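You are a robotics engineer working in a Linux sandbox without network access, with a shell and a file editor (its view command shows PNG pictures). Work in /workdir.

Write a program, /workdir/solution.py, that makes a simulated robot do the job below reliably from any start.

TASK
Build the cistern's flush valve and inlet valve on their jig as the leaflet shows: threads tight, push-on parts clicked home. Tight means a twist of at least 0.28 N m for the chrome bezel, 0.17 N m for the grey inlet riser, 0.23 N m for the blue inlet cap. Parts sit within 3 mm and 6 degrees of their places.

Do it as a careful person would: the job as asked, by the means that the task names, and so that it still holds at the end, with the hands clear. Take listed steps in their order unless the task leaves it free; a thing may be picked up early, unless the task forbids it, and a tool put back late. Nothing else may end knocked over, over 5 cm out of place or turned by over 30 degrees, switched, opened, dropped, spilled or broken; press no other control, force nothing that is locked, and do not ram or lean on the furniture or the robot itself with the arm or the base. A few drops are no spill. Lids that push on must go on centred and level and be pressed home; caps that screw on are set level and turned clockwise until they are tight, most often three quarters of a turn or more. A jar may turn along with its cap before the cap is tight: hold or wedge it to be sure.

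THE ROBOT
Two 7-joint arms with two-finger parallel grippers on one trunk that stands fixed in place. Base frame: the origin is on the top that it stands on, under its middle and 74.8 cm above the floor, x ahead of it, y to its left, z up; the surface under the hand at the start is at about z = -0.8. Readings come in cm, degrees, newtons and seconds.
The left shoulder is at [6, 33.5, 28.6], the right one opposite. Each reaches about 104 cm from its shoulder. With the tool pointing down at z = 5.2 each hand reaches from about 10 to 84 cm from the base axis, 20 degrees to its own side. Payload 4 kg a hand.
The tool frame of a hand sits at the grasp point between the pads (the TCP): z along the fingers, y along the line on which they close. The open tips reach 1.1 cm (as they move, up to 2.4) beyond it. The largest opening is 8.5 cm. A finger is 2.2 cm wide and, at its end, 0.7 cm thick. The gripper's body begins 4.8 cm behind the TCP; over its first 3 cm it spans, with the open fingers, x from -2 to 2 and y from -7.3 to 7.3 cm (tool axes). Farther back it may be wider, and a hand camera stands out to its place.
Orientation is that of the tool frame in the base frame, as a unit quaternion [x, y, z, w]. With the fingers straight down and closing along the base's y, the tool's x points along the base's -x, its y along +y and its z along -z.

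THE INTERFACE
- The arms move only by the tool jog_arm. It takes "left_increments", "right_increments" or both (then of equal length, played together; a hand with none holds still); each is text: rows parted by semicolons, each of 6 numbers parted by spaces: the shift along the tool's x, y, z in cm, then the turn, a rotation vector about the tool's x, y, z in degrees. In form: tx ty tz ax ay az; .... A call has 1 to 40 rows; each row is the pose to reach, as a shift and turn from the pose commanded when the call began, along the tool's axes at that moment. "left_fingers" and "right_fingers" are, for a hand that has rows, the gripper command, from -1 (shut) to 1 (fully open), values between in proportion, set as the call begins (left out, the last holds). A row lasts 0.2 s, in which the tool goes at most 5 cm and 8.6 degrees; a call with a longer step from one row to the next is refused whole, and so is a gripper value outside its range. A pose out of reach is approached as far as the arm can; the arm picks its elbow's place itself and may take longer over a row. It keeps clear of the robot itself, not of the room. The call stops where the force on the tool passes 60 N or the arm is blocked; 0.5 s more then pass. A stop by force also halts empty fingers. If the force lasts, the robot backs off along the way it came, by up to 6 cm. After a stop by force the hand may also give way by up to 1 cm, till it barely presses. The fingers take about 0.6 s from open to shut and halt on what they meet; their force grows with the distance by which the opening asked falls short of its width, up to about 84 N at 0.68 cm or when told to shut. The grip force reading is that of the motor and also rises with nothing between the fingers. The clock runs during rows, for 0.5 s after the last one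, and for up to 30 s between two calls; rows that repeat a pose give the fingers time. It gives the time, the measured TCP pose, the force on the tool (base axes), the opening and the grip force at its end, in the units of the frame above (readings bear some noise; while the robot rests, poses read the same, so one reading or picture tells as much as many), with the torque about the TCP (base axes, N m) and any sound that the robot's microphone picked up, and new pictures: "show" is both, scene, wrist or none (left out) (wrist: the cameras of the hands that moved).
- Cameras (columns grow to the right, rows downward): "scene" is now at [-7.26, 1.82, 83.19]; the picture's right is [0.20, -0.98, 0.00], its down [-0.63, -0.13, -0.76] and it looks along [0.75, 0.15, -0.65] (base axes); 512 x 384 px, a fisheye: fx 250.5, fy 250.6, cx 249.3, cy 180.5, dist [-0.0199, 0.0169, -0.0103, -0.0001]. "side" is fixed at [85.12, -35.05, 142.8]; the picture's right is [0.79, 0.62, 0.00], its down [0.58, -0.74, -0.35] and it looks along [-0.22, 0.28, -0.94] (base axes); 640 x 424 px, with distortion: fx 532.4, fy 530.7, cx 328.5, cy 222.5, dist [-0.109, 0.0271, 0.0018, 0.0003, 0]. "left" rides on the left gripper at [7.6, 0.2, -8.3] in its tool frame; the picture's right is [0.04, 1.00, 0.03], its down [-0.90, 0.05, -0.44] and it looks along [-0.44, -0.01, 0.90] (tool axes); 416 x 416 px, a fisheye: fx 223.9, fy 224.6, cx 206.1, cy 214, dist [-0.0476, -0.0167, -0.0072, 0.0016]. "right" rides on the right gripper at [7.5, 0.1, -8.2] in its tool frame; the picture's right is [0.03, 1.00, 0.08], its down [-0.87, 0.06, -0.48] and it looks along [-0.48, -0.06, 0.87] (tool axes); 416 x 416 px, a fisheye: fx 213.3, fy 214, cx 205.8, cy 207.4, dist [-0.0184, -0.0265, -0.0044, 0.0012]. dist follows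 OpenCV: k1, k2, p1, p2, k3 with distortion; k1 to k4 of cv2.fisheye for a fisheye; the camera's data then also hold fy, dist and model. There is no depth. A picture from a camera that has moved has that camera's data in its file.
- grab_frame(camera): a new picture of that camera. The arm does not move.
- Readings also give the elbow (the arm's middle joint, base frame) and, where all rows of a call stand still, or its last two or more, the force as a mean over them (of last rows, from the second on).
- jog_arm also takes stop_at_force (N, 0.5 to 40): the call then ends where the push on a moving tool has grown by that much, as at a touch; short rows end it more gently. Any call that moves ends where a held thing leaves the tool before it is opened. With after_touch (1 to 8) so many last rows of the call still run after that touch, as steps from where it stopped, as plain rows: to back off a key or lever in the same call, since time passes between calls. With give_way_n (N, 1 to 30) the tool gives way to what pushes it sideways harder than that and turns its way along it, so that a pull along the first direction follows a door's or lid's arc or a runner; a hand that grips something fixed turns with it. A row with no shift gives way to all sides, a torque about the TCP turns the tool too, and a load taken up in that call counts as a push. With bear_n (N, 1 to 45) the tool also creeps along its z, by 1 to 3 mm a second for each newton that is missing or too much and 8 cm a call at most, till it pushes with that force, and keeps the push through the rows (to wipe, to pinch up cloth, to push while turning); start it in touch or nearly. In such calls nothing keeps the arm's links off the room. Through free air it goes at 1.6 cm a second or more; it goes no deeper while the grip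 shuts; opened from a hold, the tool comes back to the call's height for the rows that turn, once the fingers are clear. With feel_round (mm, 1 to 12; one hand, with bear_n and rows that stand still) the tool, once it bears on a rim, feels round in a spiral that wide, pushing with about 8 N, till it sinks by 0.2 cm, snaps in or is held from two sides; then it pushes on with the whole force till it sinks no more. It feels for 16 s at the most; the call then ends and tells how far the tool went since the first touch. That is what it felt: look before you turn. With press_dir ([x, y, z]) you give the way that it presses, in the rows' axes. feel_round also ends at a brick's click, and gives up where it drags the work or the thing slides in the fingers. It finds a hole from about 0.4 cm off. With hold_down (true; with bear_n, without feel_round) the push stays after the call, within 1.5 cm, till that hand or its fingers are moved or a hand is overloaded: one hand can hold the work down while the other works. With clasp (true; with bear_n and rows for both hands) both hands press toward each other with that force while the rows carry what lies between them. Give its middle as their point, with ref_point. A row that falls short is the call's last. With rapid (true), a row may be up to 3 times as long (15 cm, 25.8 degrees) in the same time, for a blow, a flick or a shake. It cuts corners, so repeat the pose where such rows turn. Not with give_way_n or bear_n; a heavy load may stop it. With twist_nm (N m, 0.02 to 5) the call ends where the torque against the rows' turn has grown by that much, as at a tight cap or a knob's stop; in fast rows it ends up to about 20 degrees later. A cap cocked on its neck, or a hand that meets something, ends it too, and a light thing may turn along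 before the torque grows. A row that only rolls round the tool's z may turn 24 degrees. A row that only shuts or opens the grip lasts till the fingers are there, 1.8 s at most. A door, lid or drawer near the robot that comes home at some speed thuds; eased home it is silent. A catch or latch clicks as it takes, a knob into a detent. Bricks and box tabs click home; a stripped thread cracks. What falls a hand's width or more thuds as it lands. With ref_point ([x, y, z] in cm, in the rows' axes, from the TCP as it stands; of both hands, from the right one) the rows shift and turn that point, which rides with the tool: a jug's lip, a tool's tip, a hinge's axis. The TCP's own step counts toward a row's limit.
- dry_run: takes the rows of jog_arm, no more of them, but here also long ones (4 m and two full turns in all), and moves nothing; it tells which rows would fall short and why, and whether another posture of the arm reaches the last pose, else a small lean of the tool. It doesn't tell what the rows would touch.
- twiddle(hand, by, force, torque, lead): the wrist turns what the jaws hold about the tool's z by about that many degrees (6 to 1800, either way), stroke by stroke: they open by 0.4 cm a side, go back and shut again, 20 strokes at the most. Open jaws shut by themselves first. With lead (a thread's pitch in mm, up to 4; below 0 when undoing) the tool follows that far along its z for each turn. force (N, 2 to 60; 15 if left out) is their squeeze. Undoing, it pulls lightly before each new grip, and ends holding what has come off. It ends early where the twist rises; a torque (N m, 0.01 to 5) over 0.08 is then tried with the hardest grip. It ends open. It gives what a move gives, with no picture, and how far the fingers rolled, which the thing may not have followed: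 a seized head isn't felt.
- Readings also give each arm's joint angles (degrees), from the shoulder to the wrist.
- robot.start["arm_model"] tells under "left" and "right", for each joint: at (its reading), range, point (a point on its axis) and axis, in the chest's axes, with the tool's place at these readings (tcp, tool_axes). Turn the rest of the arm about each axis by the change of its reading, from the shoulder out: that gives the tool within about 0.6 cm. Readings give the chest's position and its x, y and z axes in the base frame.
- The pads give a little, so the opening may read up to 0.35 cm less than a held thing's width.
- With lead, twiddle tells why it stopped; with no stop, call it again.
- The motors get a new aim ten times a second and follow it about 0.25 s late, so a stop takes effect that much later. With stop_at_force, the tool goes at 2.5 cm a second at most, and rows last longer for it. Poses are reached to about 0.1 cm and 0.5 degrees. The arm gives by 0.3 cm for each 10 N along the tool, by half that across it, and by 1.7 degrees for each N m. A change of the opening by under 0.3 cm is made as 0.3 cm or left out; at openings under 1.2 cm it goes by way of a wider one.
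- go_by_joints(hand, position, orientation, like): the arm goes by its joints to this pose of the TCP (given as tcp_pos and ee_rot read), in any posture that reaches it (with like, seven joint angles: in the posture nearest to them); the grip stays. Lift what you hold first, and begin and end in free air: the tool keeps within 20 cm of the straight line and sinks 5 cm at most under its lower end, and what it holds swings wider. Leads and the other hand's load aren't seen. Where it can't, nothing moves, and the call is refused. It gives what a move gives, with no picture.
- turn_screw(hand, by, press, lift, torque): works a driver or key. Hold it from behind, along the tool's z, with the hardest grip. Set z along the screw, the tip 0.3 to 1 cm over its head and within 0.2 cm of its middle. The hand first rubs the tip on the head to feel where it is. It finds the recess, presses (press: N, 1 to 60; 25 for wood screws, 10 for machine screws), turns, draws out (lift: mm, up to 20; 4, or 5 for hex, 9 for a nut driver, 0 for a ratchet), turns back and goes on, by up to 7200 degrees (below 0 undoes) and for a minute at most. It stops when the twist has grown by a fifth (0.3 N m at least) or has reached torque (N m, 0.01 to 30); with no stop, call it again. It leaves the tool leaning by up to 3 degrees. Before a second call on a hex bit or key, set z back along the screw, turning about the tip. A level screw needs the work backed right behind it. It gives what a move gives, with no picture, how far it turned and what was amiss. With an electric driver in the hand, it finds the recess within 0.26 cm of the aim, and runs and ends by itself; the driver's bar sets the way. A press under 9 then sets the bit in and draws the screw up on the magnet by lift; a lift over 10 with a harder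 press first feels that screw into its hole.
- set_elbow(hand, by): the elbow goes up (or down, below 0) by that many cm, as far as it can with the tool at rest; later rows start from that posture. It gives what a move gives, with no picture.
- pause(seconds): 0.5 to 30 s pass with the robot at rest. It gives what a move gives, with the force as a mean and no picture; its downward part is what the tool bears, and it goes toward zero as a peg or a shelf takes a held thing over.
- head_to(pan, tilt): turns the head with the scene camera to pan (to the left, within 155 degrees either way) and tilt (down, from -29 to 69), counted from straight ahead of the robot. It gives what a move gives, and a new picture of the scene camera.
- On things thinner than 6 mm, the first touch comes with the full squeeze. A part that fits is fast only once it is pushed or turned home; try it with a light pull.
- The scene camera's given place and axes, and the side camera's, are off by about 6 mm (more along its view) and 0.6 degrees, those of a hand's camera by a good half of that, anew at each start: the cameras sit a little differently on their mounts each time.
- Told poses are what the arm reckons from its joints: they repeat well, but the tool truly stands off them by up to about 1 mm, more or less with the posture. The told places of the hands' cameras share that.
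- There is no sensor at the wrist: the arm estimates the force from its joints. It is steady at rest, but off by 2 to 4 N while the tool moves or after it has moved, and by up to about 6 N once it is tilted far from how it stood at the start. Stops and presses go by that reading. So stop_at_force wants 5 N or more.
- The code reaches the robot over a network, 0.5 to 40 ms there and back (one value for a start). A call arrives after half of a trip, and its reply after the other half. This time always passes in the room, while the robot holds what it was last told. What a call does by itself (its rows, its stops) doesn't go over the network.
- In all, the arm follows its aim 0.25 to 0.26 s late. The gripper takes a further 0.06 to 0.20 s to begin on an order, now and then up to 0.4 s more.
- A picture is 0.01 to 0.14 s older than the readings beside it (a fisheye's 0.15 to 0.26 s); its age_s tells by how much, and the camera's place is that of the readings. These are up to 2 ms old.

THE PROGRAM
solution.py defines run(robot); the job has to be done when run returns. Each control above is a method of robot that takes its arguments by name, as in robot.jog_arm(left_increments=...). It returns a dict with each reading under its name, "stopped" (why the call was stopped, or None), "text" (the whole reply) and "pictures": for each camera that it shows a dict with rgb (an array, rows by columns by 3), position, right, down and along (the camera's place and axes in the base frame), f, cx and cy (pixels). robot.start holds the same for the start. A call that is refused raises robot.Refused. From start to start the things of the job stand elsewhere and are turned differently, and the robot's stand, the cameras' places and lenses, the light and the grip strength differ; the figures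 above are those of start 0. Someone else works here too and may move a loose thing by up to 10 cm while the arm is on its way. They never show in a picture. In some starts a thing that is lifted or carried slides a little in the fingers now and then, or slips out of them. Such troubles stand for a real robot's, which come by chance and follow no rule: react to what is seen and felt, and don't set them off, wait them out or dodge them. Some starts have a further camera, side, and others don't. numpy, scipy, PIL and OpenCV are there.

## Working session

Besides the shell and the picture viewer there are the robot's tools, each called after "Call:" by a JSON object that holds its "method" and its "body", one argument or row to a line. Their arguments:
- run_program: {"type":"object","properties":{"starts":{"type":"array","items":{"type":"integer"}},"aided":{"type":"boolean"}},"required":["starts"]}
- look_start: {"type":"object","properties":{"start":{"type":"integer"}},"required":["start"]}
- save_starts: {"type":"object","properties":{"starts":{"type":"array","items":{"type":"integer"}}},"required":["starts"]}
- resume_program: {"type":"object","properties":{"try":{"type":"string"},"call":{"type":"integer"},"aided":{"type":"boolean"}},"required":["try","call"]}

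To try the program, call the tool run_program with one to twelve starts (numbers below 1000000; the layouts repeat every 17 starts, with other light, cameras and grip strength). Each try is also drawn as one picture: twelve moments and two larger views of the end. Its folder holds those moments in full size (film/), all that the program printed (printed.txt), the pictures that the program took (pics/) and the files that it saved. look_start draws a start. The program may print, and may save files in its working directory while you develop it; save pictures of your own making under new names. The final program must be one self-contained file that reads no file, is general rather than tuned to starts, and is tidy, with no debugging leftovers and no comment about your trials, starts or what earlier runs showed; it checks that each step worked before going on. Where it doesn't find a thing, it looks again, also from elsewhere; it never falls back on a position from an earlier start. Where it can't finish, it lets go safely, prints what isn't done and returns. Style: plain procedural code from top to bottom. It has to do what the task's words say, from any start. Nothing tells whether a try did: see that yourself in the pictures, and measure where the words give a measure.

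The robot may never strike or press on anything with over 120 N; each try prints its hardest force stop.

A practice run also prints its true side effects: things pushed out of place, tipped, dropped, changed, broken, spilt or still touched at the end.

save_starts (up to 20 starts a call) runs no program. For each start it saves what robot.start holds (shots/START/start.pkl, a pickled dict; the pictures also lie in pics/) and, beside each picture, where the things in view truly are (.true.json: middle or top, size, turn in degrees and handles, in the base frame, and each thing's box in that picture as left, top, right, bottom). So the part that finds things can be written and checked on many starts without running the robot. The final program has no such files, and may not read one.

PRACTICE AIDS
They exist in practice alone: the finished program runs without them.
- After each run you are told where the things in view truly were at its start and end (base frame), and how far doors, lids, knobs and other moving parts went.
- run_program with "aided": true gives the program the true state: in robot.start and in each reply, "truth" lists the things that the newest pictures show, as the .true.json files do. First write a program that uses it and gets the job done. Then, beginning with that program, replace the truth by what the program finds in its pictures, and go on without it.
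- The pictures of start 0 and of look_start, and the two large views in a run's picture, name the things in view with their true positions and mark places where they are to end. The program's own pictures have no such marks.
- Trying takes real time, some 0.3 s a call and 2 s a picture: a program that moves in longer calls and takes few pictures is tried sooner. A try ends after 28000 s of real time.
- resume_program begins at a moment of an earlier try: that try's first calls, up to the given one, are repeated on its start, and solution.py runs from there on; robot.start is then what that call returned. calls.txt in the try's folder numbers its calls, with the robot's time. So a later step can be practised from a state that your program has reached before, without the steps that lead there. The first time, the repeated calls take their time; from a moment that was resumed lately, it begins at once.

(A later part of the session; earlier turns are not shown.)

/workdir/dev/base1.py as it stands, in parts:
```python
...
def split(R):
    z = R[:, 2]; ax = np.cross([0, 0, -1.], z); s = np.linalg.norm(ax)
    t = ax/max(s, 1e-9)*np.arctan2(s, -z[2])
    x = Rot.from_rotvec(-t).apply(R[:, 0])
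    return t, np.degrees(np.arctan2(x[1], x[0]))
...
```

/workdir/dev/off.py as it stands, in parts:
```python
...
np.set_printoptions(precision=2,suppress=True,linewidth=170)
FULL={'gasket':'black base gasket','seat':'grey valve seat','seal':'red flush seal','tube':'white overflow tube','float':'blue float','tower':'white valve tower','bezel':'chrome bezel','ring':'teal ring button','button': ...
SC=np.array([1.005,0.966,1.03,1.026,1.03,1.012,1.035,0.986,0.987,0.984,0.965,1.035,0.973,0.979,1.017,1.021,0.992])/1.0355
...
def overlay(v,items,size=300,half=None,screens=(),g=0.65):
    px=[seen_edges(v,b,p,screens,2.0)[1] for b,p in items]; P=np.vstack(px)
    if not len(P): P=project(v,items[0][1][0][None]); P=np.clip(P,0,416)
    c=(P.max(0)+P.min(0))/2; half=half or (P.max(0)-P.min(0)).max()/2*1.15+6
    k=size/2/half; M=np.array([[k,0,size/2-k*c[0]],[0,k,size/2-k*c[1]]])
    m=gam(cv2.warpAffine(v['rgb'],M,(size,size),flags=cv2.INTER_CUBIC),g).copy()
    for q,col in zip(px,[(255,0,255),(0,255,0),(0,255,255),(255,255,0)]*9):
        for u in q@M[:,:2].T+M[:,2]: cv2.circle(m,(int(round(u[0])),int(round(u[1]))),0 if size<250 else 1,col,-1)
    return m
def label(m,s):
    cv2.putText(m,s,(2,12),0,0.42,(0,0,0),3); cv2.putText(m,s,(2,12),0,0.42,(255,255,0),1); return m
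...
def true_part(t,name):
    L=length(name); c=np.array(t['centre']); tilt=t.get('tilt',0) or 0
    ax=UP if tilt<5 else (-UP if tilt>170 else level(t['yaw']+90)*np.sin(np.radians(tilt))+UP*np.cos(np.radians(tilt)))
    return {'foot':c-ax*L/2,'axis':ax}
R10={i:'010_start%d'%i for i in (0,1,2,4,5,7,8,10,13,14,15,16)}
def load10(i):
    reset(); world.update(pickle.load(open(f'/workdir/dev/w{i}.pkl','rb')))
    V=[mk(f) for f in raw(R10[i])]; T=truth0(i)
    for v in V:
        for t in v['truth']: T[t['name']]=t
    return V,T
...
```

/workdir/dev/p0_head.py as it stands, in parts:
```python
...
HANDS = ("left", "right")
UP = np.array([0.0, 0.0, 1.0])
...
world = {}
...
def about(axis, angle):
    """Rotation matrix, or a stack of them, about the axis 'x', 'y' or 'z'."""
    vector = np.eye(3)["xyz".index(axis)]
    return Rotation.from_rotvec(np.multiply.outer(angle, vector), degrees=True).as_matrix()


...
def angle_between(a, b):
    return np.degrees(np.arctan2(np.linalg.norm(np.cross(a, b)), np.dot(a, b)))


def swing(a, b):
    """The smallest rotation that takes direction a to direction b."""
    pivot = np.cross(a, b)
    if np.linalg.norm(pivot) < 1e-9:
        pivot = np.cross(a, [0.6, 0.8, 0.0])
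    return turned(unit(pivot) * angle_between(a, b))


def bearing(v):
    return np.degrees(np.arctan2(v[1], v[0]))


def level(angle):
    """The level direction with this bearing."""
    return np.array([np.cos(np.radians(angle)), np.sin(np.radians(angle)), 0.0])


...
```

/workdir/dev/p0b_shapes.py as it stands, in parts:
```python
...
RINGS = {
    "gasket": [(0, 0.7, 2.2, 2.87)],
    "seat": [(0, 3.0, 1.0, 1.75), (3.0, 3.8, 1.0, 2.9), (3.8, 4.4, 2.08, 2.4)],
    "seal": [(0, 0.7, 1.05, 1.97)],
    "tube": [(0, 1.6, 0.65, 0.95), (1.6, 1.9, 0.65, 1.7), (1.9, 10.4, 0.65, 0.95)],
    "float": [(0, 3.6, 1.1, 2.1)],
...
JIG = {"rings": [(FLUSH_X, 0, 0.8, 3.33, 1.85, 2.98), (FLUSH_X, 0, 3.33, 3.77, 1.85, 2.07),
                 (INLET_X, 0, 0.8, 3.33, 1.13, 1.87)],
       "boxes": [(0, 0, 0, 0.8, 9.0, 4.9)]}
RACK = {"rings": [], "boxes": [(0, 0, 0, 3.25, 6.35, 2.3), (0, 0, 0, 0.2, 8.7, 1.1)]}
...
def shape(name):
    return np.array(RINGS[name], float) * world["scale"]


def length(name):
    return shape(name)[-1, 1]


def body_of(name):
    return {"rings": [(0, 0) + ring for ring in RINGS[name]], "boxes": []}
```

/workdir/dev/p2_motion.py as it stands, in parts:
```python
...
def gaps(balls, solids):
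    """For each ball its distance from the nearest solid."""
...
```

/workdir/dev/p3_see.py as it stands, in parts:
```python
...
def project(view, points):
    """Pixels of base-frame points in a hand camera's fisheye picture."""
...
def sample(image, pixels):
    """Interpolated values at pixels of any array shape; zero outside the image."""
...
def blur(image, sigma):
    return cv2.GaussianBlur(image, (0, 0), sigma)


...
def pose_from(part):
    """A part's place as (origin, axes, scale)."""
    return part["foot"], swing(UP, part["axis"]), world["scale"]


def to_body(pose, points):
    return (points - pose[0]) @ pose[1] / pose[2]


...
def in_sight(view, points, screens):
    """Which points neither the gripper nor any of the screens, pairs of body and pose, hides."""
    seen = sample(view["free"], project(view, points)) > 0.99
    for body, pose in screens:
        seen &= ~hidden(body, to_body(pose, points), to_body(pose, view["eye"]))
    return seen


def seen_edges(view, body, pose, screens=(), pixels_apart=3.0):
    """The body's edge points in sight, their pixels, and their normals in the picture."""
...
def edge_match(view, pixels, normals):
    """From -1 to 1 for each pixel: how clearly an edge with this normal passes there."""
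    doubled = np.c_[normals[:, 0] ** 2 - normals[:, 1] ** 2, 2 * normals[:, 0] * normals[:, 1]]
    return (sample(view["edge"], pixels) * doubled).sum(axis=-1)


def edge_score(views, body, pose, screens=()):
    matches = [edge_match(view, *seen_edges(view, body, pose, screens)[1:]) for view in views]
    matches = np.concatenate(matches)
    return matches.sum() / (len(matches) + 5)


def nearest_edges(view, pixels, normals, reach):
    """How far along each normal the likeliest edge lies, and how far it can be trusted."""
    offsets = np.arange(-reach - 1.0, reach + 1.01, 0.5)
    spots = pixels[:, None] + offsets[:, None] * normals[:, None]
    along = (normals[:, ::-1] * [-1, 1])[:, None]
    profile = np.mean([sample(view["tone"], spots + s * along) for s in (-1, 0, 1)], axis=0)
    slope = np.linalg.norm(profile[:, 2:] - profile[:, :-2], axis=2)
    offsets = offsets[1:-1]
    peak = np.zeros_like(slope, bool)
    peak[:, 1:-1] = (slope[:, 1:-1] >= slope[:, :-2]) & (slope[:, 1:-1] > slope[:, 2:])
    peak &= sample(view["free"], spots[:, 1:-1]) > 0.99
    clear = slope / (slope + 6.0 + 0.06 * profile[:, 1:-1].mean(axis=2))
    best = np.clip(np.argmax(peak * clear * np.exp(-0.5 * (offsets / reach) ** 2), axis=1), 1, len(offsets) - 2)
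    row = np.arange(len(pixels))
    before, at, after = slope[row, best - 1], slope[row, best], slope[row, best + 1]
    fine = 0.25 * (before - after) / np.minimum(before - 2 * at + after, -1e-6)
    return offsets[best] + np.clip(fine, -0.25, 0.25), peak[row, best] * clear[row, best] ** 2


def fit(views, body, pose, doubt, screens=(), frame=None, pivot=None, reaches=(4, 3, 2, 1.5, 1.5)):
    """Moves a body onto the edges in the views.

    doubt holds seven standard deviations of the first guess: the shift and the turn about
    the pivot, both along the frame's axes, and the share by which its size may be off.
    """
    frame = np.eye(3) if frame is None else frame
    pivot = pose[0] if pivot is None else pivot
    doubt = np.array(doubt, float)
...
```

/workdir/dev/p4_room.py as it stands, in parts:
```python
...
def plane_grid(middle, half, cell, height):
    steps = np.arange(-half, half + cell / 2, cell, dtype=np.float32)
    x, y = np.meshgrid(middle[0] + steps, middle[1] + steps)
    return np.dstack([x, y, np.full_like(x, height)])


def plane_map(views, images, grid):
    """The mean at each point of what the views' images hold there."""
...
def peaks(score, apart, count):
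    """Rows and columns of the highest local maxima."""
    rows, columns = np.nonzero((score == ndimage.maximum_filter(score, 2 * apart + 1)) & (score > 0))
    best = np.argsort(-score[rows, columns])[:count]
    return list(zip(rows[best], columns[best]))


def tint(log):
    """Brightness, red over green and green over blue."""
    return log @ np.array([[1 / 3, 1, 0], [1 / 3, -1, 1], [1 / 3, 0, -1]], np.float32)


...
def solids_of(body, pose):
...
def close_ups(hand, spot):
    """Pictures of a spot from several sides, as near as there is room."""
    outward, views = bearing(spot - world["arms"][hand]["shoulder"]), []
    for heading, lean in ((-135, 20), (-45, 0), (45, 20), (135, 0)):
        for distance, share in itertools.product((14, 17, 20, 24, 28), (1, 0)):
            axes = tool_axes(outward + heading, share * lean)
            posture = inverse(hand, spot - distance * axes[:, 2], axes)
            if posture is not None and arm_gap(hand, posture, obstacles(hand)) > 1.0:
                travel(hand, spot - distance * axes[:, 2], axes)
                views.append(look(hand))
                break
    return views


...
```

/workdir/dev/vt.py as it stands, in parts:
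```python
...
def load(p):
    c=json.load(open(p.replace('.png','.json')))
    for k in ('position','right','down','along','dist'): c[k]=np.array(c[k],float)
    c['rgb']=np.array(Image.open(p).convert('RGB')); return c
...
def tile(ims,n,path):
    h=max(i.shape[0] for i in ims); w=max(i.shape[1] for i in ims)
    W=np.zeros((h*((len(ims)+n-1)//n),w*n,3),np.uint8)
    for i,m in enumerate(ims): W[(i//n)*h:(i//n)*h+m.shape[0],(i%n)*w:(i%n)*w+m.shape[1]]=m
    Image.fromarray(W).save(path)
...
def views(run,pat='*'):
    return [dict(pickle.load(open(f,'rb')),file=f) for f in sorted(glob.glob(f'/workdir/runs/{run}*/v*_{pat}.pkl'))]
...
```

```bash
cd /workdir && cat > dev/p5_parts.py <<'E'
# ---------------------------------------------------------------- finding the parts

# Ranges of log brightness, red over green and green over blue, in light that shows the bench as WOOD.
WOOD = np.array([5.07, 0.16, 0.35])
TINTS = {
    "gasket": [(0, 4.1), (-0.05, 0.3), (-0.05, 0.7)],
    "seat": [(4.4, 5.1), (-0.05, 0.1), (-0.05, 0.12)],
    "seal": [(4.1, 4.9), (0.7, 2), (-0.2, 0.8)],
    "tube": [(4.8, 6), (0, 0.13), (0, 0.26)],
    "float": [(3.6, 5), (-1, -0.2), (-1, -0.2)],
    "tower": [(4.8, 6), (0, 0.13), (0, 0.26)],
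    "bezel": [(4.4, 6), (-0.05, 0.13), (-0.05, 0.26)],
    "ring": [(4.1, 5.4), (-2, -0.25), (-0.1, 0.3)],
    "button": [(4, 5.3), (-1, -0.2), (0.3, 2)],
    "riser": [(4.3, 5), (0, 0.12), (0, 0.18)],
    "cup": [(0, 4.3), (-0.05, 0.2), (-0.05, 0.35)],
    "filter": [(4.6, 5.3), (0.03, 0.25), (0.6, 2)],
    "diaphragm": [(4.3, 5), (0.42, 0.75), (0.35, 1.4)],
    "cap": [(3.8, 5), (-1, -0.2), (-1, -0.25)],
}

# How far the axis is from upright when a part lies on its side; the thin rings never do.
LYING = {"seat": 69, "tube": 95, "float": 90, "tower": 90, "bezel": 80, "ring": 90, "button": 90, "riser": 92,
         "cup": 90, "filter": 78, "diaphragm": 90, "cap": 90}


def either_way_up(name):
    return len(RINGS[name]) == 1


def flesh(name):
    """Points spread through the part's thick sections, in its own frame and at its true size."""
    rings, k = shape(name), np.arange(40) + 0.5
    bulk = np.cumsum(rings[:, 3] * (rings[:, 1] - rings[:, 0] + rings[:, 3] - rings[:, 2]) * (rings[:, 3] > 0.8))
    low, high, inner, outer = rings[np.searchsorted(bulk, k / 40 * bulk[-1])].T
    radius = 0.35 * inner + 0.65 * outer
    return np.c_[radius * np.cos(2.4 * k), radius * np.sin(2.4 * k), low + (high - low) * (0.1 + 0.8 * (k * 0.4142 % 1))]


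def middle_of(name, part):
    return part["foot"] + flesh(name)[:, 2].mean() * part["axis"]


def likeness(view, name):
    """For each pixel, from 0 to 1, how much it has the part's colour rather than the bench's."""
    wood = tint(world["wood"][view["hand"]])
    colour = tint(blur(view["log"], 0.6))
    unlike_wood = 1 - np.exp(-(((colour - wood) / np.float32([0.7, 0.12, 0.15])) ** 2).sum(axis=2))
    colour -= np.float32((wood - WOOD) * [1, 0.4, 0.5])
    low, high = np.float32(TINTS[name]).T
    excess = (colour - np.clip(colour, low, high)) / np.float32([0.2, 0.08, 0.1])
    return unlike_wood * np.exp(-(excess ** 2).sum(axis=2))


def stands_over(body, pose, spots):
    return np.all(np.abs(to_body(pose, spots))[..., :2] < body["boxes"][0][4:], axis=-1)


def resting(name, spots, axis):
    """The foot of a part that rests with its middle over these spots: on the bench, the jig's plate or a rack."""
    rings = shape(name)
    lowest = (rings[:, :2] * axis[2] - rings[:, 3:] * np.hypot(axis[0], axis[1])).min()
    on_rack = RACK["boxes"][0][3] * world["scale"]
    if axis[2] > 0.99 and name in ("tube", "button", "riser", "filter"):
        on_rack -= rings[0, 1]
    ground = JIG["boxes"][0][3] * world["scale"] * stands_over(JIG, world["jig"], spots)
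    ground = ground + on_rack * sum(stands_over(RACK, rack, spots) for rack in world["racks"])
    feet = spots - flesh(name)[:, 2].mean() * axis
    feet[..., 2] = world["bench"] + ground - lowest
    return feet


def on_open_bench(spots):
    """Which spots are on the bench and under neither the leaflet nor the robot."""
    jig, sheet = world["jig"], world["screens"][1][1]
    from_sheet = (spots - sheet[0]) @ about("z", bearing(sheet[1][:, 0])) / sheet[2]
    free = np.all(np.abs((spots - jig[0]) @ jig[1])[..., :2] < (63, 40), axis=-1)
    free &= (np.abs(from_sheet[..., 0]) > 21) | (from_sheet[..., 1] < 0)
    for hand in HANDS:
        free &= np.abs(spots - world["arms"][hand]["shoulder"])[..., :2].max(axis=-1) > 6
    return free & (np.hypot(spots[..., 0], spots[..., 1]) > 6)


def screens_for(name):
    return world["screens"] + [(body_of(n), pose_from(part)) for n, part in world["parts"].items() if n != name]


def best_views(views, point, screens, count=4):
    clear = [view for view in views if in_sight(view, point[None], screens)[0]]
    return sorted(clear, key=lambda view: np.linalg.norm(view["eye"] - point))[:count]


def likely_places(name, views, images, middle, half, tilt):
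    """Places with the axis at this tilt where the views show the part's colour."""
    axes = [level(yaw) * np.sin(np.radians(tilt)) + UP * np.cos(np.radians(tilt))
            for yaw in range(0, 360, 20 if 0 < tilt < 180 else 360)]
    spots = plane_grid(middle, half, 0.5, 0)
    coloured = plane_map(views, images, resting(name, spots, axes[0]) + flesh(name)[:, 2].mean() * axes[0])
    coloured = blur(coloured * on_open_bench(spots), 1.2 * shape(name)[:, 3].max())
    spots = spots[(coloured > max(0.04, np.sort(coloured.ravel())[-1500:][0])) & on_open_bench(spots)]
    if not len(spots):
        return []
    feet = np.array([resting(name, spots, axis) for axis in axes])
    scores = np.array([plane_map(views, images, foot[:, None] + flesh(name) @ swing(UP, axis).T).mean(axis=1)
                       for foot, axis in zip(feet, axes)])
    places, enough = [], max(0.15, 0.5 * scores.max())
    while len(places) < 16 and scores.max() > enough:
        turn, spot = np.unravel_index(np.argmax(scores), scores.shape)
        places.append({"foot": feet[turn, spot], "axis": axes[turn]})
        alike = np.array(axes) @ axes[turn]
        near = np.linalg.norm(spots - spots[spot], axis=1) < 2.5
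        scores[np.ix_((np.abs(alike) if either_way_up(name) else alike) > 0.5, near)] = 0
    return places


def settle(name, part, views, screens, spread=0.5):
    """The resting part's place moved onto the edges in the views, with a score from 0 to 1."""
    middle = middle_of(name, part)
    lying = abs(part["axis"][2]) < 0.9
    reach = np.clip(spread * views[0]["focal"][0] / np.linalg.norm(views[0]["eye"] - middle), 2.5, 8)
    pose = fit(views, body_of(name), pose_from(part), (spread, spread, 0.03, 0, 0, 10 * lying, 0), screens,
               pivot=middle, reaches=(reach, 0.8 * reach, 0.5 * reach + 1, 2, 1.5))
    return {"foot": pose[0], "axis": pose[1][:, 2], "score": edge_score(views, body_of(name), pose, screens)}


def search(name, views, middle, half, tilts, screens):
    """Where the part may be, within half of middle, the likeliest first."""
    images, found = [likeness(view, name) for view in views], []
    for tilt in tilts:
        for place in likely_places(name, views, images, middle, half, tilt):
            near = best_views(views, middle_of(name, place), screens)
            if near:
                part = settle(name, place, near, screens)
                points = part["foot"] + flesh(name) @ swing(UP, part["axis"]).T
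                part["score"] *= min(1.0, plane_map(views, images, points).mean() / 0.5)
                found.append(part)
    return sorted(found, key=lambda part: -part["score"])


def rest_tilts(name):
    return [0] + [LYING[name]] * (name in LYING) + [180] * (not either_way_up(name)) if name in LYING else [0]


E
cat > /tmp/a.py <<'E'
exec(open('/workdir/dev/off.py').read())
for i in list(R10)[int(sys.argv[1])::6]:
    V,T=load10(i); print('start',i)
    for n in RINGS:
        t=time.time(); F=search(n,V,world['jig'][0],64,rest_tilts(n),world['screens']); P=true_part(T[FULL[n]],n); c=np.array(T[FULL[n]]['centre'])
        o=[]
        for f in F[:3]: o.append('%.2f d%.1f t%d'%(f['score'],np.linalg.norm(f['foot']+f['axis']*length(n)/2-c),angle_between(f['axis'],UP)))
        print('  %-10s'%n,T[FULL[n]].get('tilt'),' | '.join(o),'%.1fs'%(time.time()-t))
E
export OMP_NUM_THREADS=1 OPENBLAS_NUM_THREADS=1; python3 /tmp/a.py 0 > /tmp/o0 & python3 /tmp/a.py 2 > /tmp/o1; wait; cat /tmp/o0 /tmp/o1
```

```text
start 0
  gasket     None 0.85 d0.1 t0 | 0.40 d25.5 t0 | 0.40 d42.1 t0 0.6s
  seat       0 0.75 d0.0 t0 | 0.34 d1.2 t68 | 0.29 d1.0 t179 1.7s
  seal       None 0.84 d0.1 t0 0.2s
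  tube       0 0.70 d0.0 t0 | 0.31 d0.0 t179 | 0.14 d23.3 t94 1.9s
  float      0 0.86 d0.0 t0 | 0.45 d58.7 t0 | 0.38 d0.4 t89 0.6s
  tower      90 0.73 d0.1 t89 | 0.39 d0.1 t89 | 0.14 d36.9 t0 1.8s
  bezel      0 0.26 d30.2 t179 | 0.21 d84.4 t0 | 0.20 d29.2 t0 2.2s
  ring       0 0.83 d0.1 t0 | 0.42 d1.5 t89 | 0.34 d1.9 t89 0.5s
  button     90 0.54 d0.1 t89 | 0.39 d2.4 t89 | 0.10 d1.8 t179 1.0s
  riser      0 0.56 d0.1 t0 | 0.18 d1.3 t179 | 0.10 d82.0 t179 2.7s
  cup        0 0.87 d0.1 t0 | 0.42 d0.7 t89 | 0.28 d0.8 t89 1.8s
  filter     0 0.10 d65.4 t77 | 0.08 d62.5 t77 | 0.07 d62.6 t77 2.3s
  diaphragm  0 0.62 d0.1 t0 | 0.34 d0.7 t89 | 0.34 d0.7 t89 0.4s
  cap        0 0.86 d0.1 t0 | 0.76 d0.1 t179 | 0.70 d58.1 t0 0.9s
start 8
  gasket     None 0.92 d0.1 t0 | 0.42 d13.5 t0 | 0.33 d28.1 t0 0.5s
  seat       0 0.79 d0.1 t0 | 0.47 d0.5 t179 | 0.36 d13.1 t0 2.7s
  seal       None 0.76 d0.1 t0 0.2s
  tube       0 0.46 d0.1 t0 | 0.36 d0.1 t179 | 0.12 d7.2 t94 2.1s
  float      0 0.80 d0.2 t0 | 0.48 d43.8 t0 | 0.42 d0.3 t89 0.7s
  tower      90 0.14 d75.5 t179 | 0.14 d28.3 t179 | 0.10 d31.5 t89 2.2s
  bezel      0 0.67 d0.2 t0 | 0.50 d0.7 t179 | 0.20 d13.6 t79 2.5s
  ring       0 0.88 d0.0 t0 | 0.30 d1.9 t89 | 0.22 d1.6 t89 0.5s
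  button     0 0.74 d0.1 t0 | 0.29 d0.1 t179 | 0.08 d2.5 t89 0.6s
  riser      0 0.58 d0.0 t0 | 0.19 d1.3 t179 | 0.08 d22.1 t0 3.0s
  cup        0 0.84 d0.1 t0 | 0.29 d0.6 t89 | 0.25 d17.0 t89 1.5s
  filter     0 0.41 d0.1 t0 | 0.09 d45.6 t77 | 0.08 d46.1 t179 2.1s
  diaphragm  0 0.61 d0.1 t0 | 0.38 d38.4 t0 | 0.33 d38.3 t89 0.4s
  cap        0 0.90 d0.1 t0 | 0.68 d44.4 t0 | 0.67 d44.4 t179 0.7s
start 2
  gasket     None 0.44 d24.2 t0 | 0.15 d13.8 t0 | 0.12 d66.6 t0 0.5s
  seat       0 0.74 d0.1 t0 | 0.40 d1.0 t68 | 0.35 d0.5 t179 2.2s
  seal       None 0.72 d0.2 t0 0.2s
  tube       0 0.77 d0.1 t0 | 0.26 d27.7 t94 | 0.20 d32.5 t0 1.9s
  float      0 0.81 d0.2 t0 | 0.45 d0.6 t89 | 0.43 d68.5 t0 0.7s
  tower      90 0.29 d0.6 t89 | 0.24 d0.8 t89 | 0.12 d59.0 t89 2.0s
  bezel      0 0.54 d43.4 t0 | 0.54 d0.2 t0 | 0.41 d0.8 t179 2.7s
  ring       0 0.85 d0.1 t0 | 0.33 d1.5 t89 | 0.09 d2.2 t89 0.6s
  button     0 0.77 d0.1 t0 | 0.18 d23.7 t89 | 0.13 d22.8 t89 1.1s
  riser      0 0.54 d0.2 t0 | 0.10 d1.5 t179 | 0.06 d34.4 t91 2.7s
  cup        0 0.84 d0.1 t0 | 0.33 d0.8 t89 | 0.24 d0.7 t89 1.7s
  filter     0 0.46 d0.1 t0 | 0.31 d0.4 t179 | 0.13 d0.9 t77 1.2s
  diaphragm  0 0.68 d0.1 t0 | 0.35 d0.7 t89 | 0.01 d0.7 t89 0.4s
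  cap        0 0.79 d0.1 t0 | 0.73 d0.1 t179 | 0.57 d69.0 t179 0.9s
start 13
  gasket     None 0.85 d0.1 t0 | 0.48 d45.1 t0 | 0.48 d22.8 t0 0.6s
  seat       0 0.83 d0.1 t0 | 0.45 d0.8 t179 | 0.43 d1.0 t68 2.8s
  seal       None 0.80 d0.1 t0 0.2s
  tube       0 0.79 d0.1 t0 | 0.33 d0.1 t179 | 0.13 d8.8 t0 1.9s
  float      0 0.82 d0.1 t0 | 0.48 d19.4 t0 | 0.47 d0.4 t89 0.8s
  tower      90 0.65 d0.0 t89 | 0.56 d0.9 t89 | 0.09 d66.2 t179 1.9s
  bezel      0 0.62 d49.3 t0 | 0.58 d49.8 t179 | 0.21 d35.5 t79 2.4s
  ring       0 0.84 d0.1 t0 | 0.37 d1.9 t89 | 0.08 d1.5 t89 0.5s
  button     0 0.60 d0.2 t0 | 0.13 d0.6 t179 | 0.11 d2.3 t89 0.7s
  riser      0 0.55 d0.1 t0 | 0.14 d1.2 t179 | 0.11 d24.5 t91 2.8s
  cup        0 0.83 d0.1 t0 | 0.31 d0.8 t89 | 0.23 d0.7 t89 1.6s
  filter     79 0.17 d34.0 t77 | 0.14 d0.7 t77 | 0.12 d0.3 t77 2.0s
  diaphragm  0 0.68 d0.1 t0 | 0.37 d0.6 t89 | 0.20 d19.0 t89 0.6s
  cap        0 0.81 d0.1 t0 | 0.72 d0.1 t179 | 0.67 d19.3 t0 0.9s
```

```bash
cd /workdir && python3 - <<'E'
s=open('dev/p3_see.py').read()
old=s[s.index('def edge_score('):s.index('def nearest_edges(')]
s=s.replace(old,'')
s=s.replace('''def fit(views''','''def edge_score(views, body, pose, screens=()):
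    """The share of the body's outline along which the views show an edge."""
    matches = []
    for view in views:
        _, pixels, normals = seen_edges(view, body, pose, screens)
        miss, trust = nearest_edges(view, pixels, normals, 2.0)
        matches.append(np.maximum(edge_match(view, pixels, normals), 0) * (trust > 0) * np.exp(-(miss / 1.6) ** 4))
    matches = np.concatenate(matches)
    return matches.sum() / (len(matches) + 5)


def fit(views''')
open('dev/p3_see.py','w').write(s)
s=open('dev/p5_parts.py').read()
s=s[:s.index('def likely_places(')]+'''def rim_map(views, grid, cell, radius):
    """For each point of a level grid, how clearly the views show a circle of this radius round it."""
    total, count = 0.0, 0.5
    for view in views:
        pixels = project(view, grid)
        flat = blur(sample(view["log"], pixels), 0.7)
        dx, dy = cv2.Sobel(flat, cv2.CV_32F, 1, 0) / 8, cv2.Sobel(flat, cv2.CV_32F, 0, 1) / 8
        xx, yy, xy = (np.einsum("ijk,ijk->ij", a, b) for a, b in ((dx, dx), (dy, dy), (dx, dy)))
        seen = sample(view["free"], pixels)
        total, count = total + seen / (xx + yy + 0.035 ** 2) * np.array([xx - yy, 2 * xy]), count + seen
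    x, y, _ = np.moveaxis(plane_grid((0, 0), cell * (radius // cell + 3), cell, 0), 2, 0)
    ring = np.exp(-((np.hypot(x, y) - radius) / cell) ** 2)
    ring /= ring.sum() * (x * x + y * y + 1e-6)
    return sum(cv2.filter2D(field / count, -1, ring * way) for field, way in zip(total, (x * x - y * y, 2 * x * y)))


def standing_places(name, views, images, middle, half, axis):
    """Places with the axis straight up or down at which the part's widest rim shows."""
    rings = shape(name)
    radius, along = max((r, z * axis[2]) for low, high, _, r in rings for z in (low, high))
    if name in ("tube", "riser") and axis[2] > 0:
        radius, along = rings[-1, 3], length(name)
    feet = resting(name, plane_grid(middle, half, 0.25, 0), axis).astype(np.float32)
    rims = feet + np.float32(along * UP)
    colour = blur(plane_map(views, images, rims[::2, ::2]), 1.4 * radius)
    score = rim_map(views, rims, 0.25, radius) * np.minimum(0.05 + cv2.resize(colour, rims.shape[1::-1]), 0.25)
    return [{"foot": feet[peak].astype(float), "axis": axis} for peak in peaks(score * on_open_bench(feet), 4, 12)]


def lying_places(name, views, images, middle, half, screens):
    """Places on its side, round the patches of its colour, at which the part's outline shows."""
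    tilt, radius, found = np.radians(LYING[name]), shape(name)[:, 3].max(), []
    axes = [level(yaw) * np.sin(tilt) + UP * np.cos(tilt) for yaw in range(0, 180 if either_way_up(name) else 360, 12)]
    grid = middle_of(name, {"foot": resting(name, plane_grid(middle, half, 0.5, 0), axes[0]), "axis": axes[0]})
    colour = plane_map(views, images, grid)
    patches = (blur(colour, 1.2 * radius) - 0.8 * blur(colour, 4 * radius)) * on_open_bench(grid)
    for peak in peaks(patches, 8, 4):
        near = best_views(views, grid[peak], screens, 3)
        if not near or patches[peak] < 0.3 * patches.max():
            continue
        spots = plane_grid(grid[peak], 0.6 + length(name) / 5, 0.25, 0).reshape(-1, 3)
        for axis in axes:
            feet = resting(name, spots, axis)
            central = {"foot": feet[len(feet) // 2], "axis": axis}
            matches = []
            for view in near:
                points, _, normals = seen_edges(view, body_of(name), pose_from(central), screens, 5.0)
                matches.append(edge_match(view, project(view, points + (feet - central["foot"])[:, None]), normals))
            scores = np.hstack(matches).sum(axis=1) / (np.hstack(matches).shape[1] + 5)
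            best = np.argsort(-scores)[:30]
            scores = scores[best] * plane_map(views, images, feet[best, None] + flesh(name) @ swing(UP, axis).T).mean(axis=1)
            found.append({"foot": feet[best[np.argmax(scores)]], "axis": axis, "score": scores.max()})
    return sorted(found, key=lambda place: -place["score"])[:10]


def settle(name, part, views, screens, spread=0.4):
    """The resting part's place moved onto the edges in the views, with a score from 0 to 1."""
    middle = middle_of(name, part)
    lying = abs(part["axis"][2]) < 0.9
    reach = np.clip(spread * views[0]["focal"][0] / np.linalg.norm(views[0]["eye"] - middle), 2.5, 8)
    pose = fit(views, body_of(name), pose_from(part), (spread, spread, 0.03, 0, 0, 10 * lying, 0), screens,
               pivot=middle, reaches=(reach, 0.8 * reach, 0.5 * reach + 1, 2, 1.5))
    return {"foot": pose[0], "axis": pose[1][:, 2], "score": edge_score(views, body_of(name), pose, screens)}


def colour_share(name, part, views, images):
    return plane_map(views, images, part["foot"] + flesh(name) @ swing(UP, part["axis"]).T).mean()


def overlaps(name, part, screens):
    """Whether much of the part would be inside something else."""
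    points = part["foot"] + flesh(name) @ swing(UP, part["axis"]).T
    solids = [solid for body, pose in screens for solid in solids_of(body, pose)]
    return np.mean(gaps(np.c_[points, np.zeros(len(points))], solids) < 0) > 0.25


def search(name, views, middle, half):
    """The part's likeliest place within half of middle, or None: as it mostly rests, else in any way."""
    images, screens = [likeness(view, name) for view in views], screens_for(name)
    ways = ["up"] + ["lying"] * (name in LYING) + ["down"] * (not either_way_up(name))
    best = {"score": 0.0}
    for way in ["lying", "up"] if name == "tower" else ways:
        if way == "lying":
            places = lying_places(name, views, images, middle, half, screens)
        else:
            places = standing_places(name, views, images, middle, half, UP if way == "up" else -UP)
        for place in places:
            near = best_views(views, middle_of(name, place), screens)
            if near and not overlaps(name, place, screens):
                part = settle(name, place, near, screens)
                part["score"] *= min(1.0, LEAST_COLOUR.get(name, 0.15) + 3 * colour_share(name, part, views, images))
                DBG.append(part)
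                best = max(best, part, key=lambda p: p["score"])
    return best if best["score"] > 0.25 else None


LEAST_COLOUR = {"bezel": 0.7}
SEARCH_ORDER = ("seal", "ring", "float", "cap", "button", "cup", "seat", "tower", "tube", "riser", "diaphragm",
                "filter", "gasket", "bezel")
'''
open('dev/p5_parts.py','w').write(s)
E
cat > /tmp/a.py <<'E'
exec(open('/workdir/dev/off.py').read())
for i in list(R10)[int(sys.argv[1])::2]:
    V,T=load10(i); o=[]; t=time.time()
    for n in SEARCH_ORDER:
        DBG=[]; f=search(n,V,world['jig'][0],55); c=np.array(T[FULL[n]]['centre']); tl=T[FULL[n]].get('tilt') or 0
        ok=lambda f:np.linalg.norm(f['foot']+f['axis']*length(n)/2-c)<.35 and abs(angle_between(f['axis'],UP)-tl)<15
        if f: world['parts'][n]=f
        g=max([p['score'] for p in DBG if ok(p)]+[0]); b=max([p['score'] for p in DBG if not ok(p) or (f and p['axis']@f['axis']<0.9)]+[0])
        o.append('%s%s %d/%d'%('' if f and ok(f) else '***',n[:3],g*100,b*100))
    print(i,' '.join(o),'%.0fs'%(time.time()-t),flush=True)
    pickle.dump({k: v for k, v in world.items() if k not in ('robot', 'now')},open('/workdir/dev/wp%d.pkl'%i,'wb'))
E
export OMP_NUM_THREADS=1 OPENBLAS_NUM_THREADS=1; python3 /tmp/a.py 0 > /tmp/o0 2>&1 & python3 /tmp/a.py 1 > /tmp/o1 2>&1; wait; cat /tmp/o0 /tmp/o1; cp /tmp/a.py dev/t_search.py
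```

```text
0 sea 79/8 rin 79/38 flo 85/44 cap 77/60 but 57/42 cup 74/35 sea 67/42 tow 69/46 tub 69/33 ris 54/21 ***dia 0/42 fil 45/25 gas 69/19 bez 47/36 27s
2 sea 70/7 rin 80/37 flo 80/48 cap 75/62 but 64/23 cup 70/38 sea 67/43 tow 50/47 tub 74/43 ris 50/25 dia 68/42 fil 47/25 gas 86/52 bez 57/52 29s
5 sea 79/7 rin 81/30 flo 64/39 cap 72/53 but 68/25 cup 61/34 sea 45/32 tow 63/40 tub 58/24 ris 46/22 dia 53/41 fil 36/29 gas 74/15 bez 64/46 28s
8 sea 75/6 rin 82/32 flo 75/40 cap 81/59 but 68/27 cup 70/38 sea 73/39 tow 65/60 tub 55/34 ris 55/24 dia 60/40 fil 49/28 gas 89/19 bez 60/42 31s
13 sea 78/7 rin 81/40 flo 80/48 cap 70/56 but 59/23 cup 79/47 sea 77/46 tow 65/58 tub 75/31 ris 54/27 dia 71/47 ***fil 31/31 gas 76/19 bez 56/44 27s
15 sea 79/6 rin 80/39 flo 77/44 cap 79/67 ***but 0/34 cup 75/43 sea 67/50 tow 58/40 tub 70/48 ris 58/27 dia 65/38 fil 58/34 gas 80/28 bez 70/48 28s
1 sea 74/7 rin 83/33 flo 76/46 cap 74/58 but 65/25 cup 77/46 sea 52/34 tow 67/48 tub 74/26 ris 50/24 dia 67/39 fil 49/31 gas 83/20 bez 46/37 26s
4 sea 83/7 rin 87/33 flo 80/42 cap 80/71 but 70/26 cup 70/34 sea 62/32 tow 67/61 tub 72/35 ris 57/23 dia 61/39 fil 56/38 gas 89/19 bez 48/39 32s
7 sea 79/8 rin 77/37 flo 76/40 cap 55/49 but 58/23 cup 70/38 sea 68/37 tow 62/44 tub 51/27 ris 49/23 dia 59/40 fil 41/29 gas 87/36 ***bez 52/52 28s
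10 sea 75/8 rin 86/33 flo 76/45 cap 85/61 but 59/21 cup 79/37 sea 77/47 ***tow 0/57 tub 68/44 ris 57/25 dia 71/30 fil 38/32 gas 90/25 bez 54/53 30s
14 sea 78/7 rin 76/28 flo 63/38 cap 66/53 but 55/21 cup 67/32 sea 64/35 tow 68/55 tub 55/27 ris 48/18 dia 69/38 fil 42/29 gas 79/25 bez 51/43 28s
16 ***sea 0/51 rin 87/29 flo 81/37 cap 81/67 but 63/30 cup 81/49 sea 71/44 tow 67/55 tub 56/26 ris 60/28 ***dia 0/43 fil 50/26 gas 68/26 bez 67/51 27s
```

```bash
cd /workdir && cat > /tmp/b.py <<'E'
exec(open('/workdir/dev/off.py').read())
ims=[]
for a in sys.argv[1:]:
    i,n=a.split(':'); i=int(i)
    V,T=load10(i); world.update(pickle.load(open('/workdir/dev/wp%d.pkl'%i,'rb'))); f=world['parts'].pop(n,None); c=np.array(T[FULL[n]]['centre'])
    print(i,n,c,T[FULL[n]].get('yaw'),T[FULL[n]].get('tilt'),f and (f['foot']+f['axis']*length(n)/2,f['axis'],f['score']))
    if not f or np.linalg.norm(f['foot']-c)>9: f=true_part(T[FULL[n]],n)
    U=best_views(V,c,world['screens']); U=(U*4)[:4]
    ims+=[label(overlay(v,[(body_of(n),pose_from(f))],size=200,g=1),a) for v in U]
tile(ims,8,'/tmp/t.png')
E
python3 /tmp/b.py 0:diaphragm 13:filter 15:button 7:bezel 10:tower 16:seal 16:diaphragm 2:tower 10:bezel 2:bezel 8:tower 5:filter; cp /tmp/b.py dev/t_show.py
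```

```text
0 diaphragm [76.2 -6.3 -0.4] 134.0 0 (array([75.76, -6.08,  0.13]), array([-0.95,  0.3 ,  0.  ]), np.float64(0.42150194274666075))
13 filter [15.8 -8.8  0.5] 157.0 79 (array([15.32, -8.87,  0.55]), array([ 0.01, -0.98,  0.21]), np.float64(0.3198692786597978))
15 button [65.5  8.9  2.7] 129.0 1 (array([65.48,  9.01,  1.96]), array([0., 0., 1.]), np.float64(0.349893502778026))
7 bezel [  9.3 -11.    0.8] 171.0 0 (array([ 37.82, -21.14,   0.82]), array([ 0.,  0., -1.]), np.float64(0.5285769907554713))
10 tower [82.1 -4.6  2.4] -52.0 90 (array([82.69, -5.35,  2.42]), array([ 0.62, -0.79,  0.  ]), np.float64(0.5734234587347222))
16 seal [ 17.  -13.5  -0.2] None None (array([ 17.44, -13.46,  -0.36]), array([0., 0., 1.]), np.float64(0.512624062338593))
16 diaphragm [ 39.2 -26.9  -0.2] -28.0 0 (array([ 39.26, -26.5 ,   0.27]), array([0.16, 0.99, 0.  ]), np.float64(0.4373261620380177))
2 tower [73.  27.   2.3] 148.0 90 (array([73.02, 27.22,  2.36]), array([-0.85,  0.53,  0.  ]), np.float64(0.5021895577170982))
10 bezel [ 16.7 -26.    0.7] -96.0 0 (array([ 16.68, -26.08,   0.75]), array([0., 0., 1.]), np.float64(0.5439108319547061))
2 bezel [85.  -3.2  0.5] -59.0 0 (array([84.97, -2.99,  0.57]), array([0., 0., 1.]), np.float64(0.5704804703047462))
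8 tower [ 21.4 -14.1   2.3] 163.0 90 (array([ 21.24, -14.12,   2.23]), array([ 0.96, -0.29,  0.  ]), np.float64(0.6550647936465427))
5 filter [19.9  5.4  1.1] 122.0 0 (array([19.87,  5.31,  1.18]), array([0., 0., 1.]), np.float64(0.3695888673099464))
```

View /tmp/t.png

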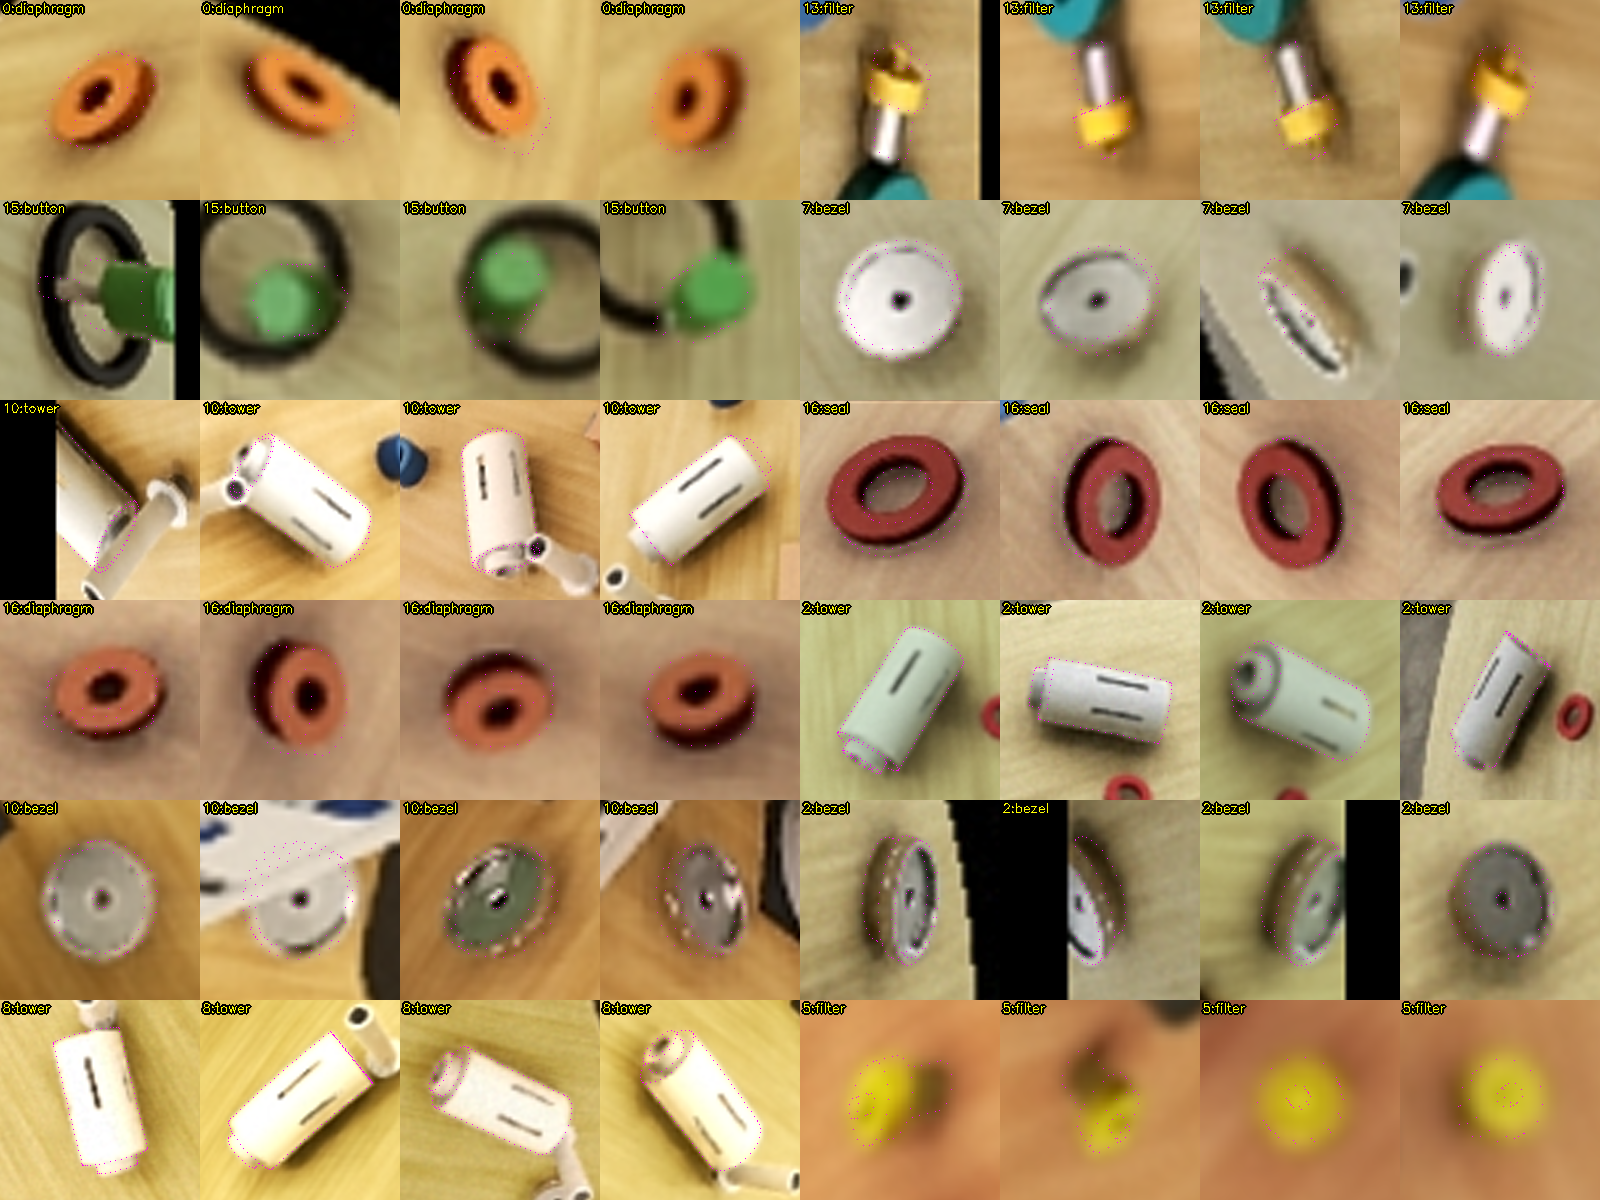

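```bash
cd /workdir && python3 - <<'E'
s=open('dev/p5_parts.py').read()
old=s[s.index('def flesh('):s.index('def likeness(')]
s=s.replace(old,'''def flesh(name):
    """Points spread through the part's thick sections, in its own frame and at its true size."""
    rings, k = shape(name)[shape(name)[:, 3] > 0.8], np.arange(36)
    low, high, inner, outer = rings[k % len(rings)].T
    radius = 0.35 * inner + 0.65 * outer
    return np.c_[radius * np.cos(2.4 * k), radius * np.sin(2.4 * k), low + (high - low) * (0.1 + 0.8 * (k * 0.29 % 1))]


def waist(name):
    """The height of the middle of the part's bulk."""
    low, high, _, outer = shape(name).T
    return np.average((low + high) / 2, weights=(high - low) * outer ** 2)


def middle_of(name, part):
    return part["foot"] + waist(name) * part["axis"]


''').replace('flesh(name)[:, 2].mean()','waist(name)').replace('< 0) > 0.25','< 0) > 0.12')
s=s[:s.index('def search(')]+'''def rate(name, place, views, images, screens):
    """A place settled on the views and scored by outline and colour."""
    near = best_views(views, middle_of(name, place), screens)
    if not near or overlaps(name, place, screens):
        return dict(place, score=0.0)
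    part = settle(name, place, near, screens)
    share = colour_share(name, part, views, images)
    if name != "bezel":
        part["score"] *= min(0.15 + 3 * share, 0.7 + 0.4 * share)
    return part


def variants(name, part, views):
    """Places nearby for which this one may have been mistaken."""
    foot, axis = part["foot"], part["axis"]
    if abs(axis[2]) > 0.9:
        places = [{"foot": foot + 0.5 * level(way), "axis": axis} for way in (0, 90, 180, 270)]
        return places + [{"foot": foot + 0.7 * UP, "axis": axis}] * (name in STEMMED and len(views) > 2)
    places = [{"foot": foot + by * axis * [1, 1, 0], "axis": axis} for by in (-1, -0.5, 0.5, 1)]
    return places + [{"foot": foot + (length(name) + by) * axis * [1, 1, 0], "axis": axis * [-1, -1, 1]}
                     for by in (-1, 0, 1)]


def search(name, views, middle, half):
    """The part's likeliest place within half of middle, standing, lying or upside down; or None."""
    images, screens, found = [likeness(view, name) for view in views], screens_for(name), []
    ways = [standing_places(name, views, images, middle, half, UP)]
    if name in LYING:
        ways.append(lying_places(name, views, images, middle, half, screens))
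    if not either_way_up(name):
        ways.append(standing_places(name, views, images, middle, half, -UP))
    for places, odds in zip(ways, (1.0, 0.95, 0.9)):
        rated = sorted((rate(name, place, views, images, screens) for place in places), key=lambda p: -p["score"])
        for part in rated[:2]:
            for _ in range(3):
                tries = [rate(name, place, views, images, screens) for place in variants(name, part, views)]
                DBG.extend(dict(t, score=t["score"] * odds) for t in tries + [part])
                best = max(tries, key=lambda p: p["score"])
                if best["score"] < part["score"] + 0.01:
                    break
                part = best
            found.append(dict(part, score=odds * part["score"]))
    best = max(found, key=lambda p: p["score"], default=None)
    return best if best and best["score"] > 0.22 else None


SEARCH_ORDER = ("seal", "ring", "float", "cap", "button", "cup", "seat", "tube", "tower", "riser", "diaphragm",
                "filter", "gasket", "bezel")
'''
s=s.replace('''name in ("tube", "button", "riser", "filter")''','name in STEMMED').replace('''

def either_way_up''','''
STEMMED = ("tube", "button", "riser", "filter")


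def either_way_up''',1).replace('90}\n\nSTEMMED','90}\nSTEMMED')
open('dev/p5_parts.py','w').write(s)
E
sed -i 's/0 if size<250 else 1/1/' dev/off.py
export OMP_NUM_THREADS=1 OPENBLAS_NUM_THREADS=1; python3 dev/t_search.py 0 > /tmp/o0 2>&1 & python3 dev/t_search.py 1 > /tmp/o1 2>&1; wait; cat /tmp/o0 /tmp/o1
```

```text
0 sea 86/8 rin 81/35 flo 87/42 cap 82/57 but 61/38 cup 81/36 sea 70/49 tub 72/46 tow 73/48 ***ris 0/19 dia 63/40 fil 43/27 gas 80/17 bez 47/36 45s
2 sea 74/7 rin 85/35 flo 79/47 cap 78/56 but 70/58 cup 75/38 sea 68/46 tub 78/53 tow 47/44 ***ris 0/20 dia 70/39 fil 51/31 gas 91/54 bez 57/52 43s
5 sea 87/7 rin 88/26 flo 60/35 cap 75/48 but 75/45 cup 60/32 sea 46/29 tub 60/41 tow 63/45 ***ris 0/19 dia 59/42 fil 40/30 gas 66/29 bez 64/46 47s
8 sea 80/7 rin 89/31 flo 74/38 cap 83/53 but 75/51 cup 69/36 sea 76/50 tub 55/48 tow 62/56 ***ris 0/20 dia 60/37 fil 54/27 gas 86/46 bez 60/40 47s
13 sea 84/7 rin 84/37 flo 79/47 cap 78/54 but 66/56 cup 76/43 sea 82/57 tub 79/51 tow 64/56 ***ris 0/25 dia 72/44 fil 31/24 gas 79/52 bez 56/56 48s
15 sea 85/6 rin 85/37 flo 81/42 cap 83/64 but 56/44 cup 69/37 sea 68/49 tub 71/52 tow 58/37 ***ris 0/24 dia 64/35 fil 64/54 gas 81/26 bez 70/46 51s
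1 sea 70/7 rin 90/31 flo 76/45 cap 75/51 but 71/39 cup 72/38 sea 55/47 tub 73/48 tow 68/43 ***ris 0/26 dia 70/39 fil 51/26 gas 89/44 bez 49/31 46s
4 sea 88/7 rin 94/31 flo 79/39 cap 83/65 but 77/48 cup 72/33 sea 63/45 tub 78/47 tow 65/64 ***ris 0/22 dia 63/36 fil 63/36 gas 94/47 bez 50/36 47s
7 sea 86/9 rin 84/35 flo 75/41 cap 55/53 but 65/45 cup 69/34 sea 69/44 tub 49/43 tow 61/54 ***ris 0/20 dia 57/36 fil 42/27 gas 89/39 bez 56/36 48s
10 sea 63/8 rin 90/31 flo 73/43 cap 90/58 but 62/39 cup 82/39 sea 80/56 tub 73/30 ***tow 59/60 ***ris 0/23 dia 73/28 fil 40/28 gas 92/53 bez 54/36 45s
14 sea 81/7 rin 82/27 flo 60/34 cap 66/46 but 61/41 cup 67/31 sea 67/45 tub 55/36 tow 70/54 ***ris 0/23 dia 72/37 fil 44/26 gas 82/34 bez 51/51 49s
16 sea 79/44 rin 94/27 flo 82/39 cap 84/59 but 69/39 cup 79/47 sea 75/55 tub 53/42 tow 65/48 ***ris 0/22 dia 63/42 fil 52/27 gas 72/40 ***bez 0/53 50s
```

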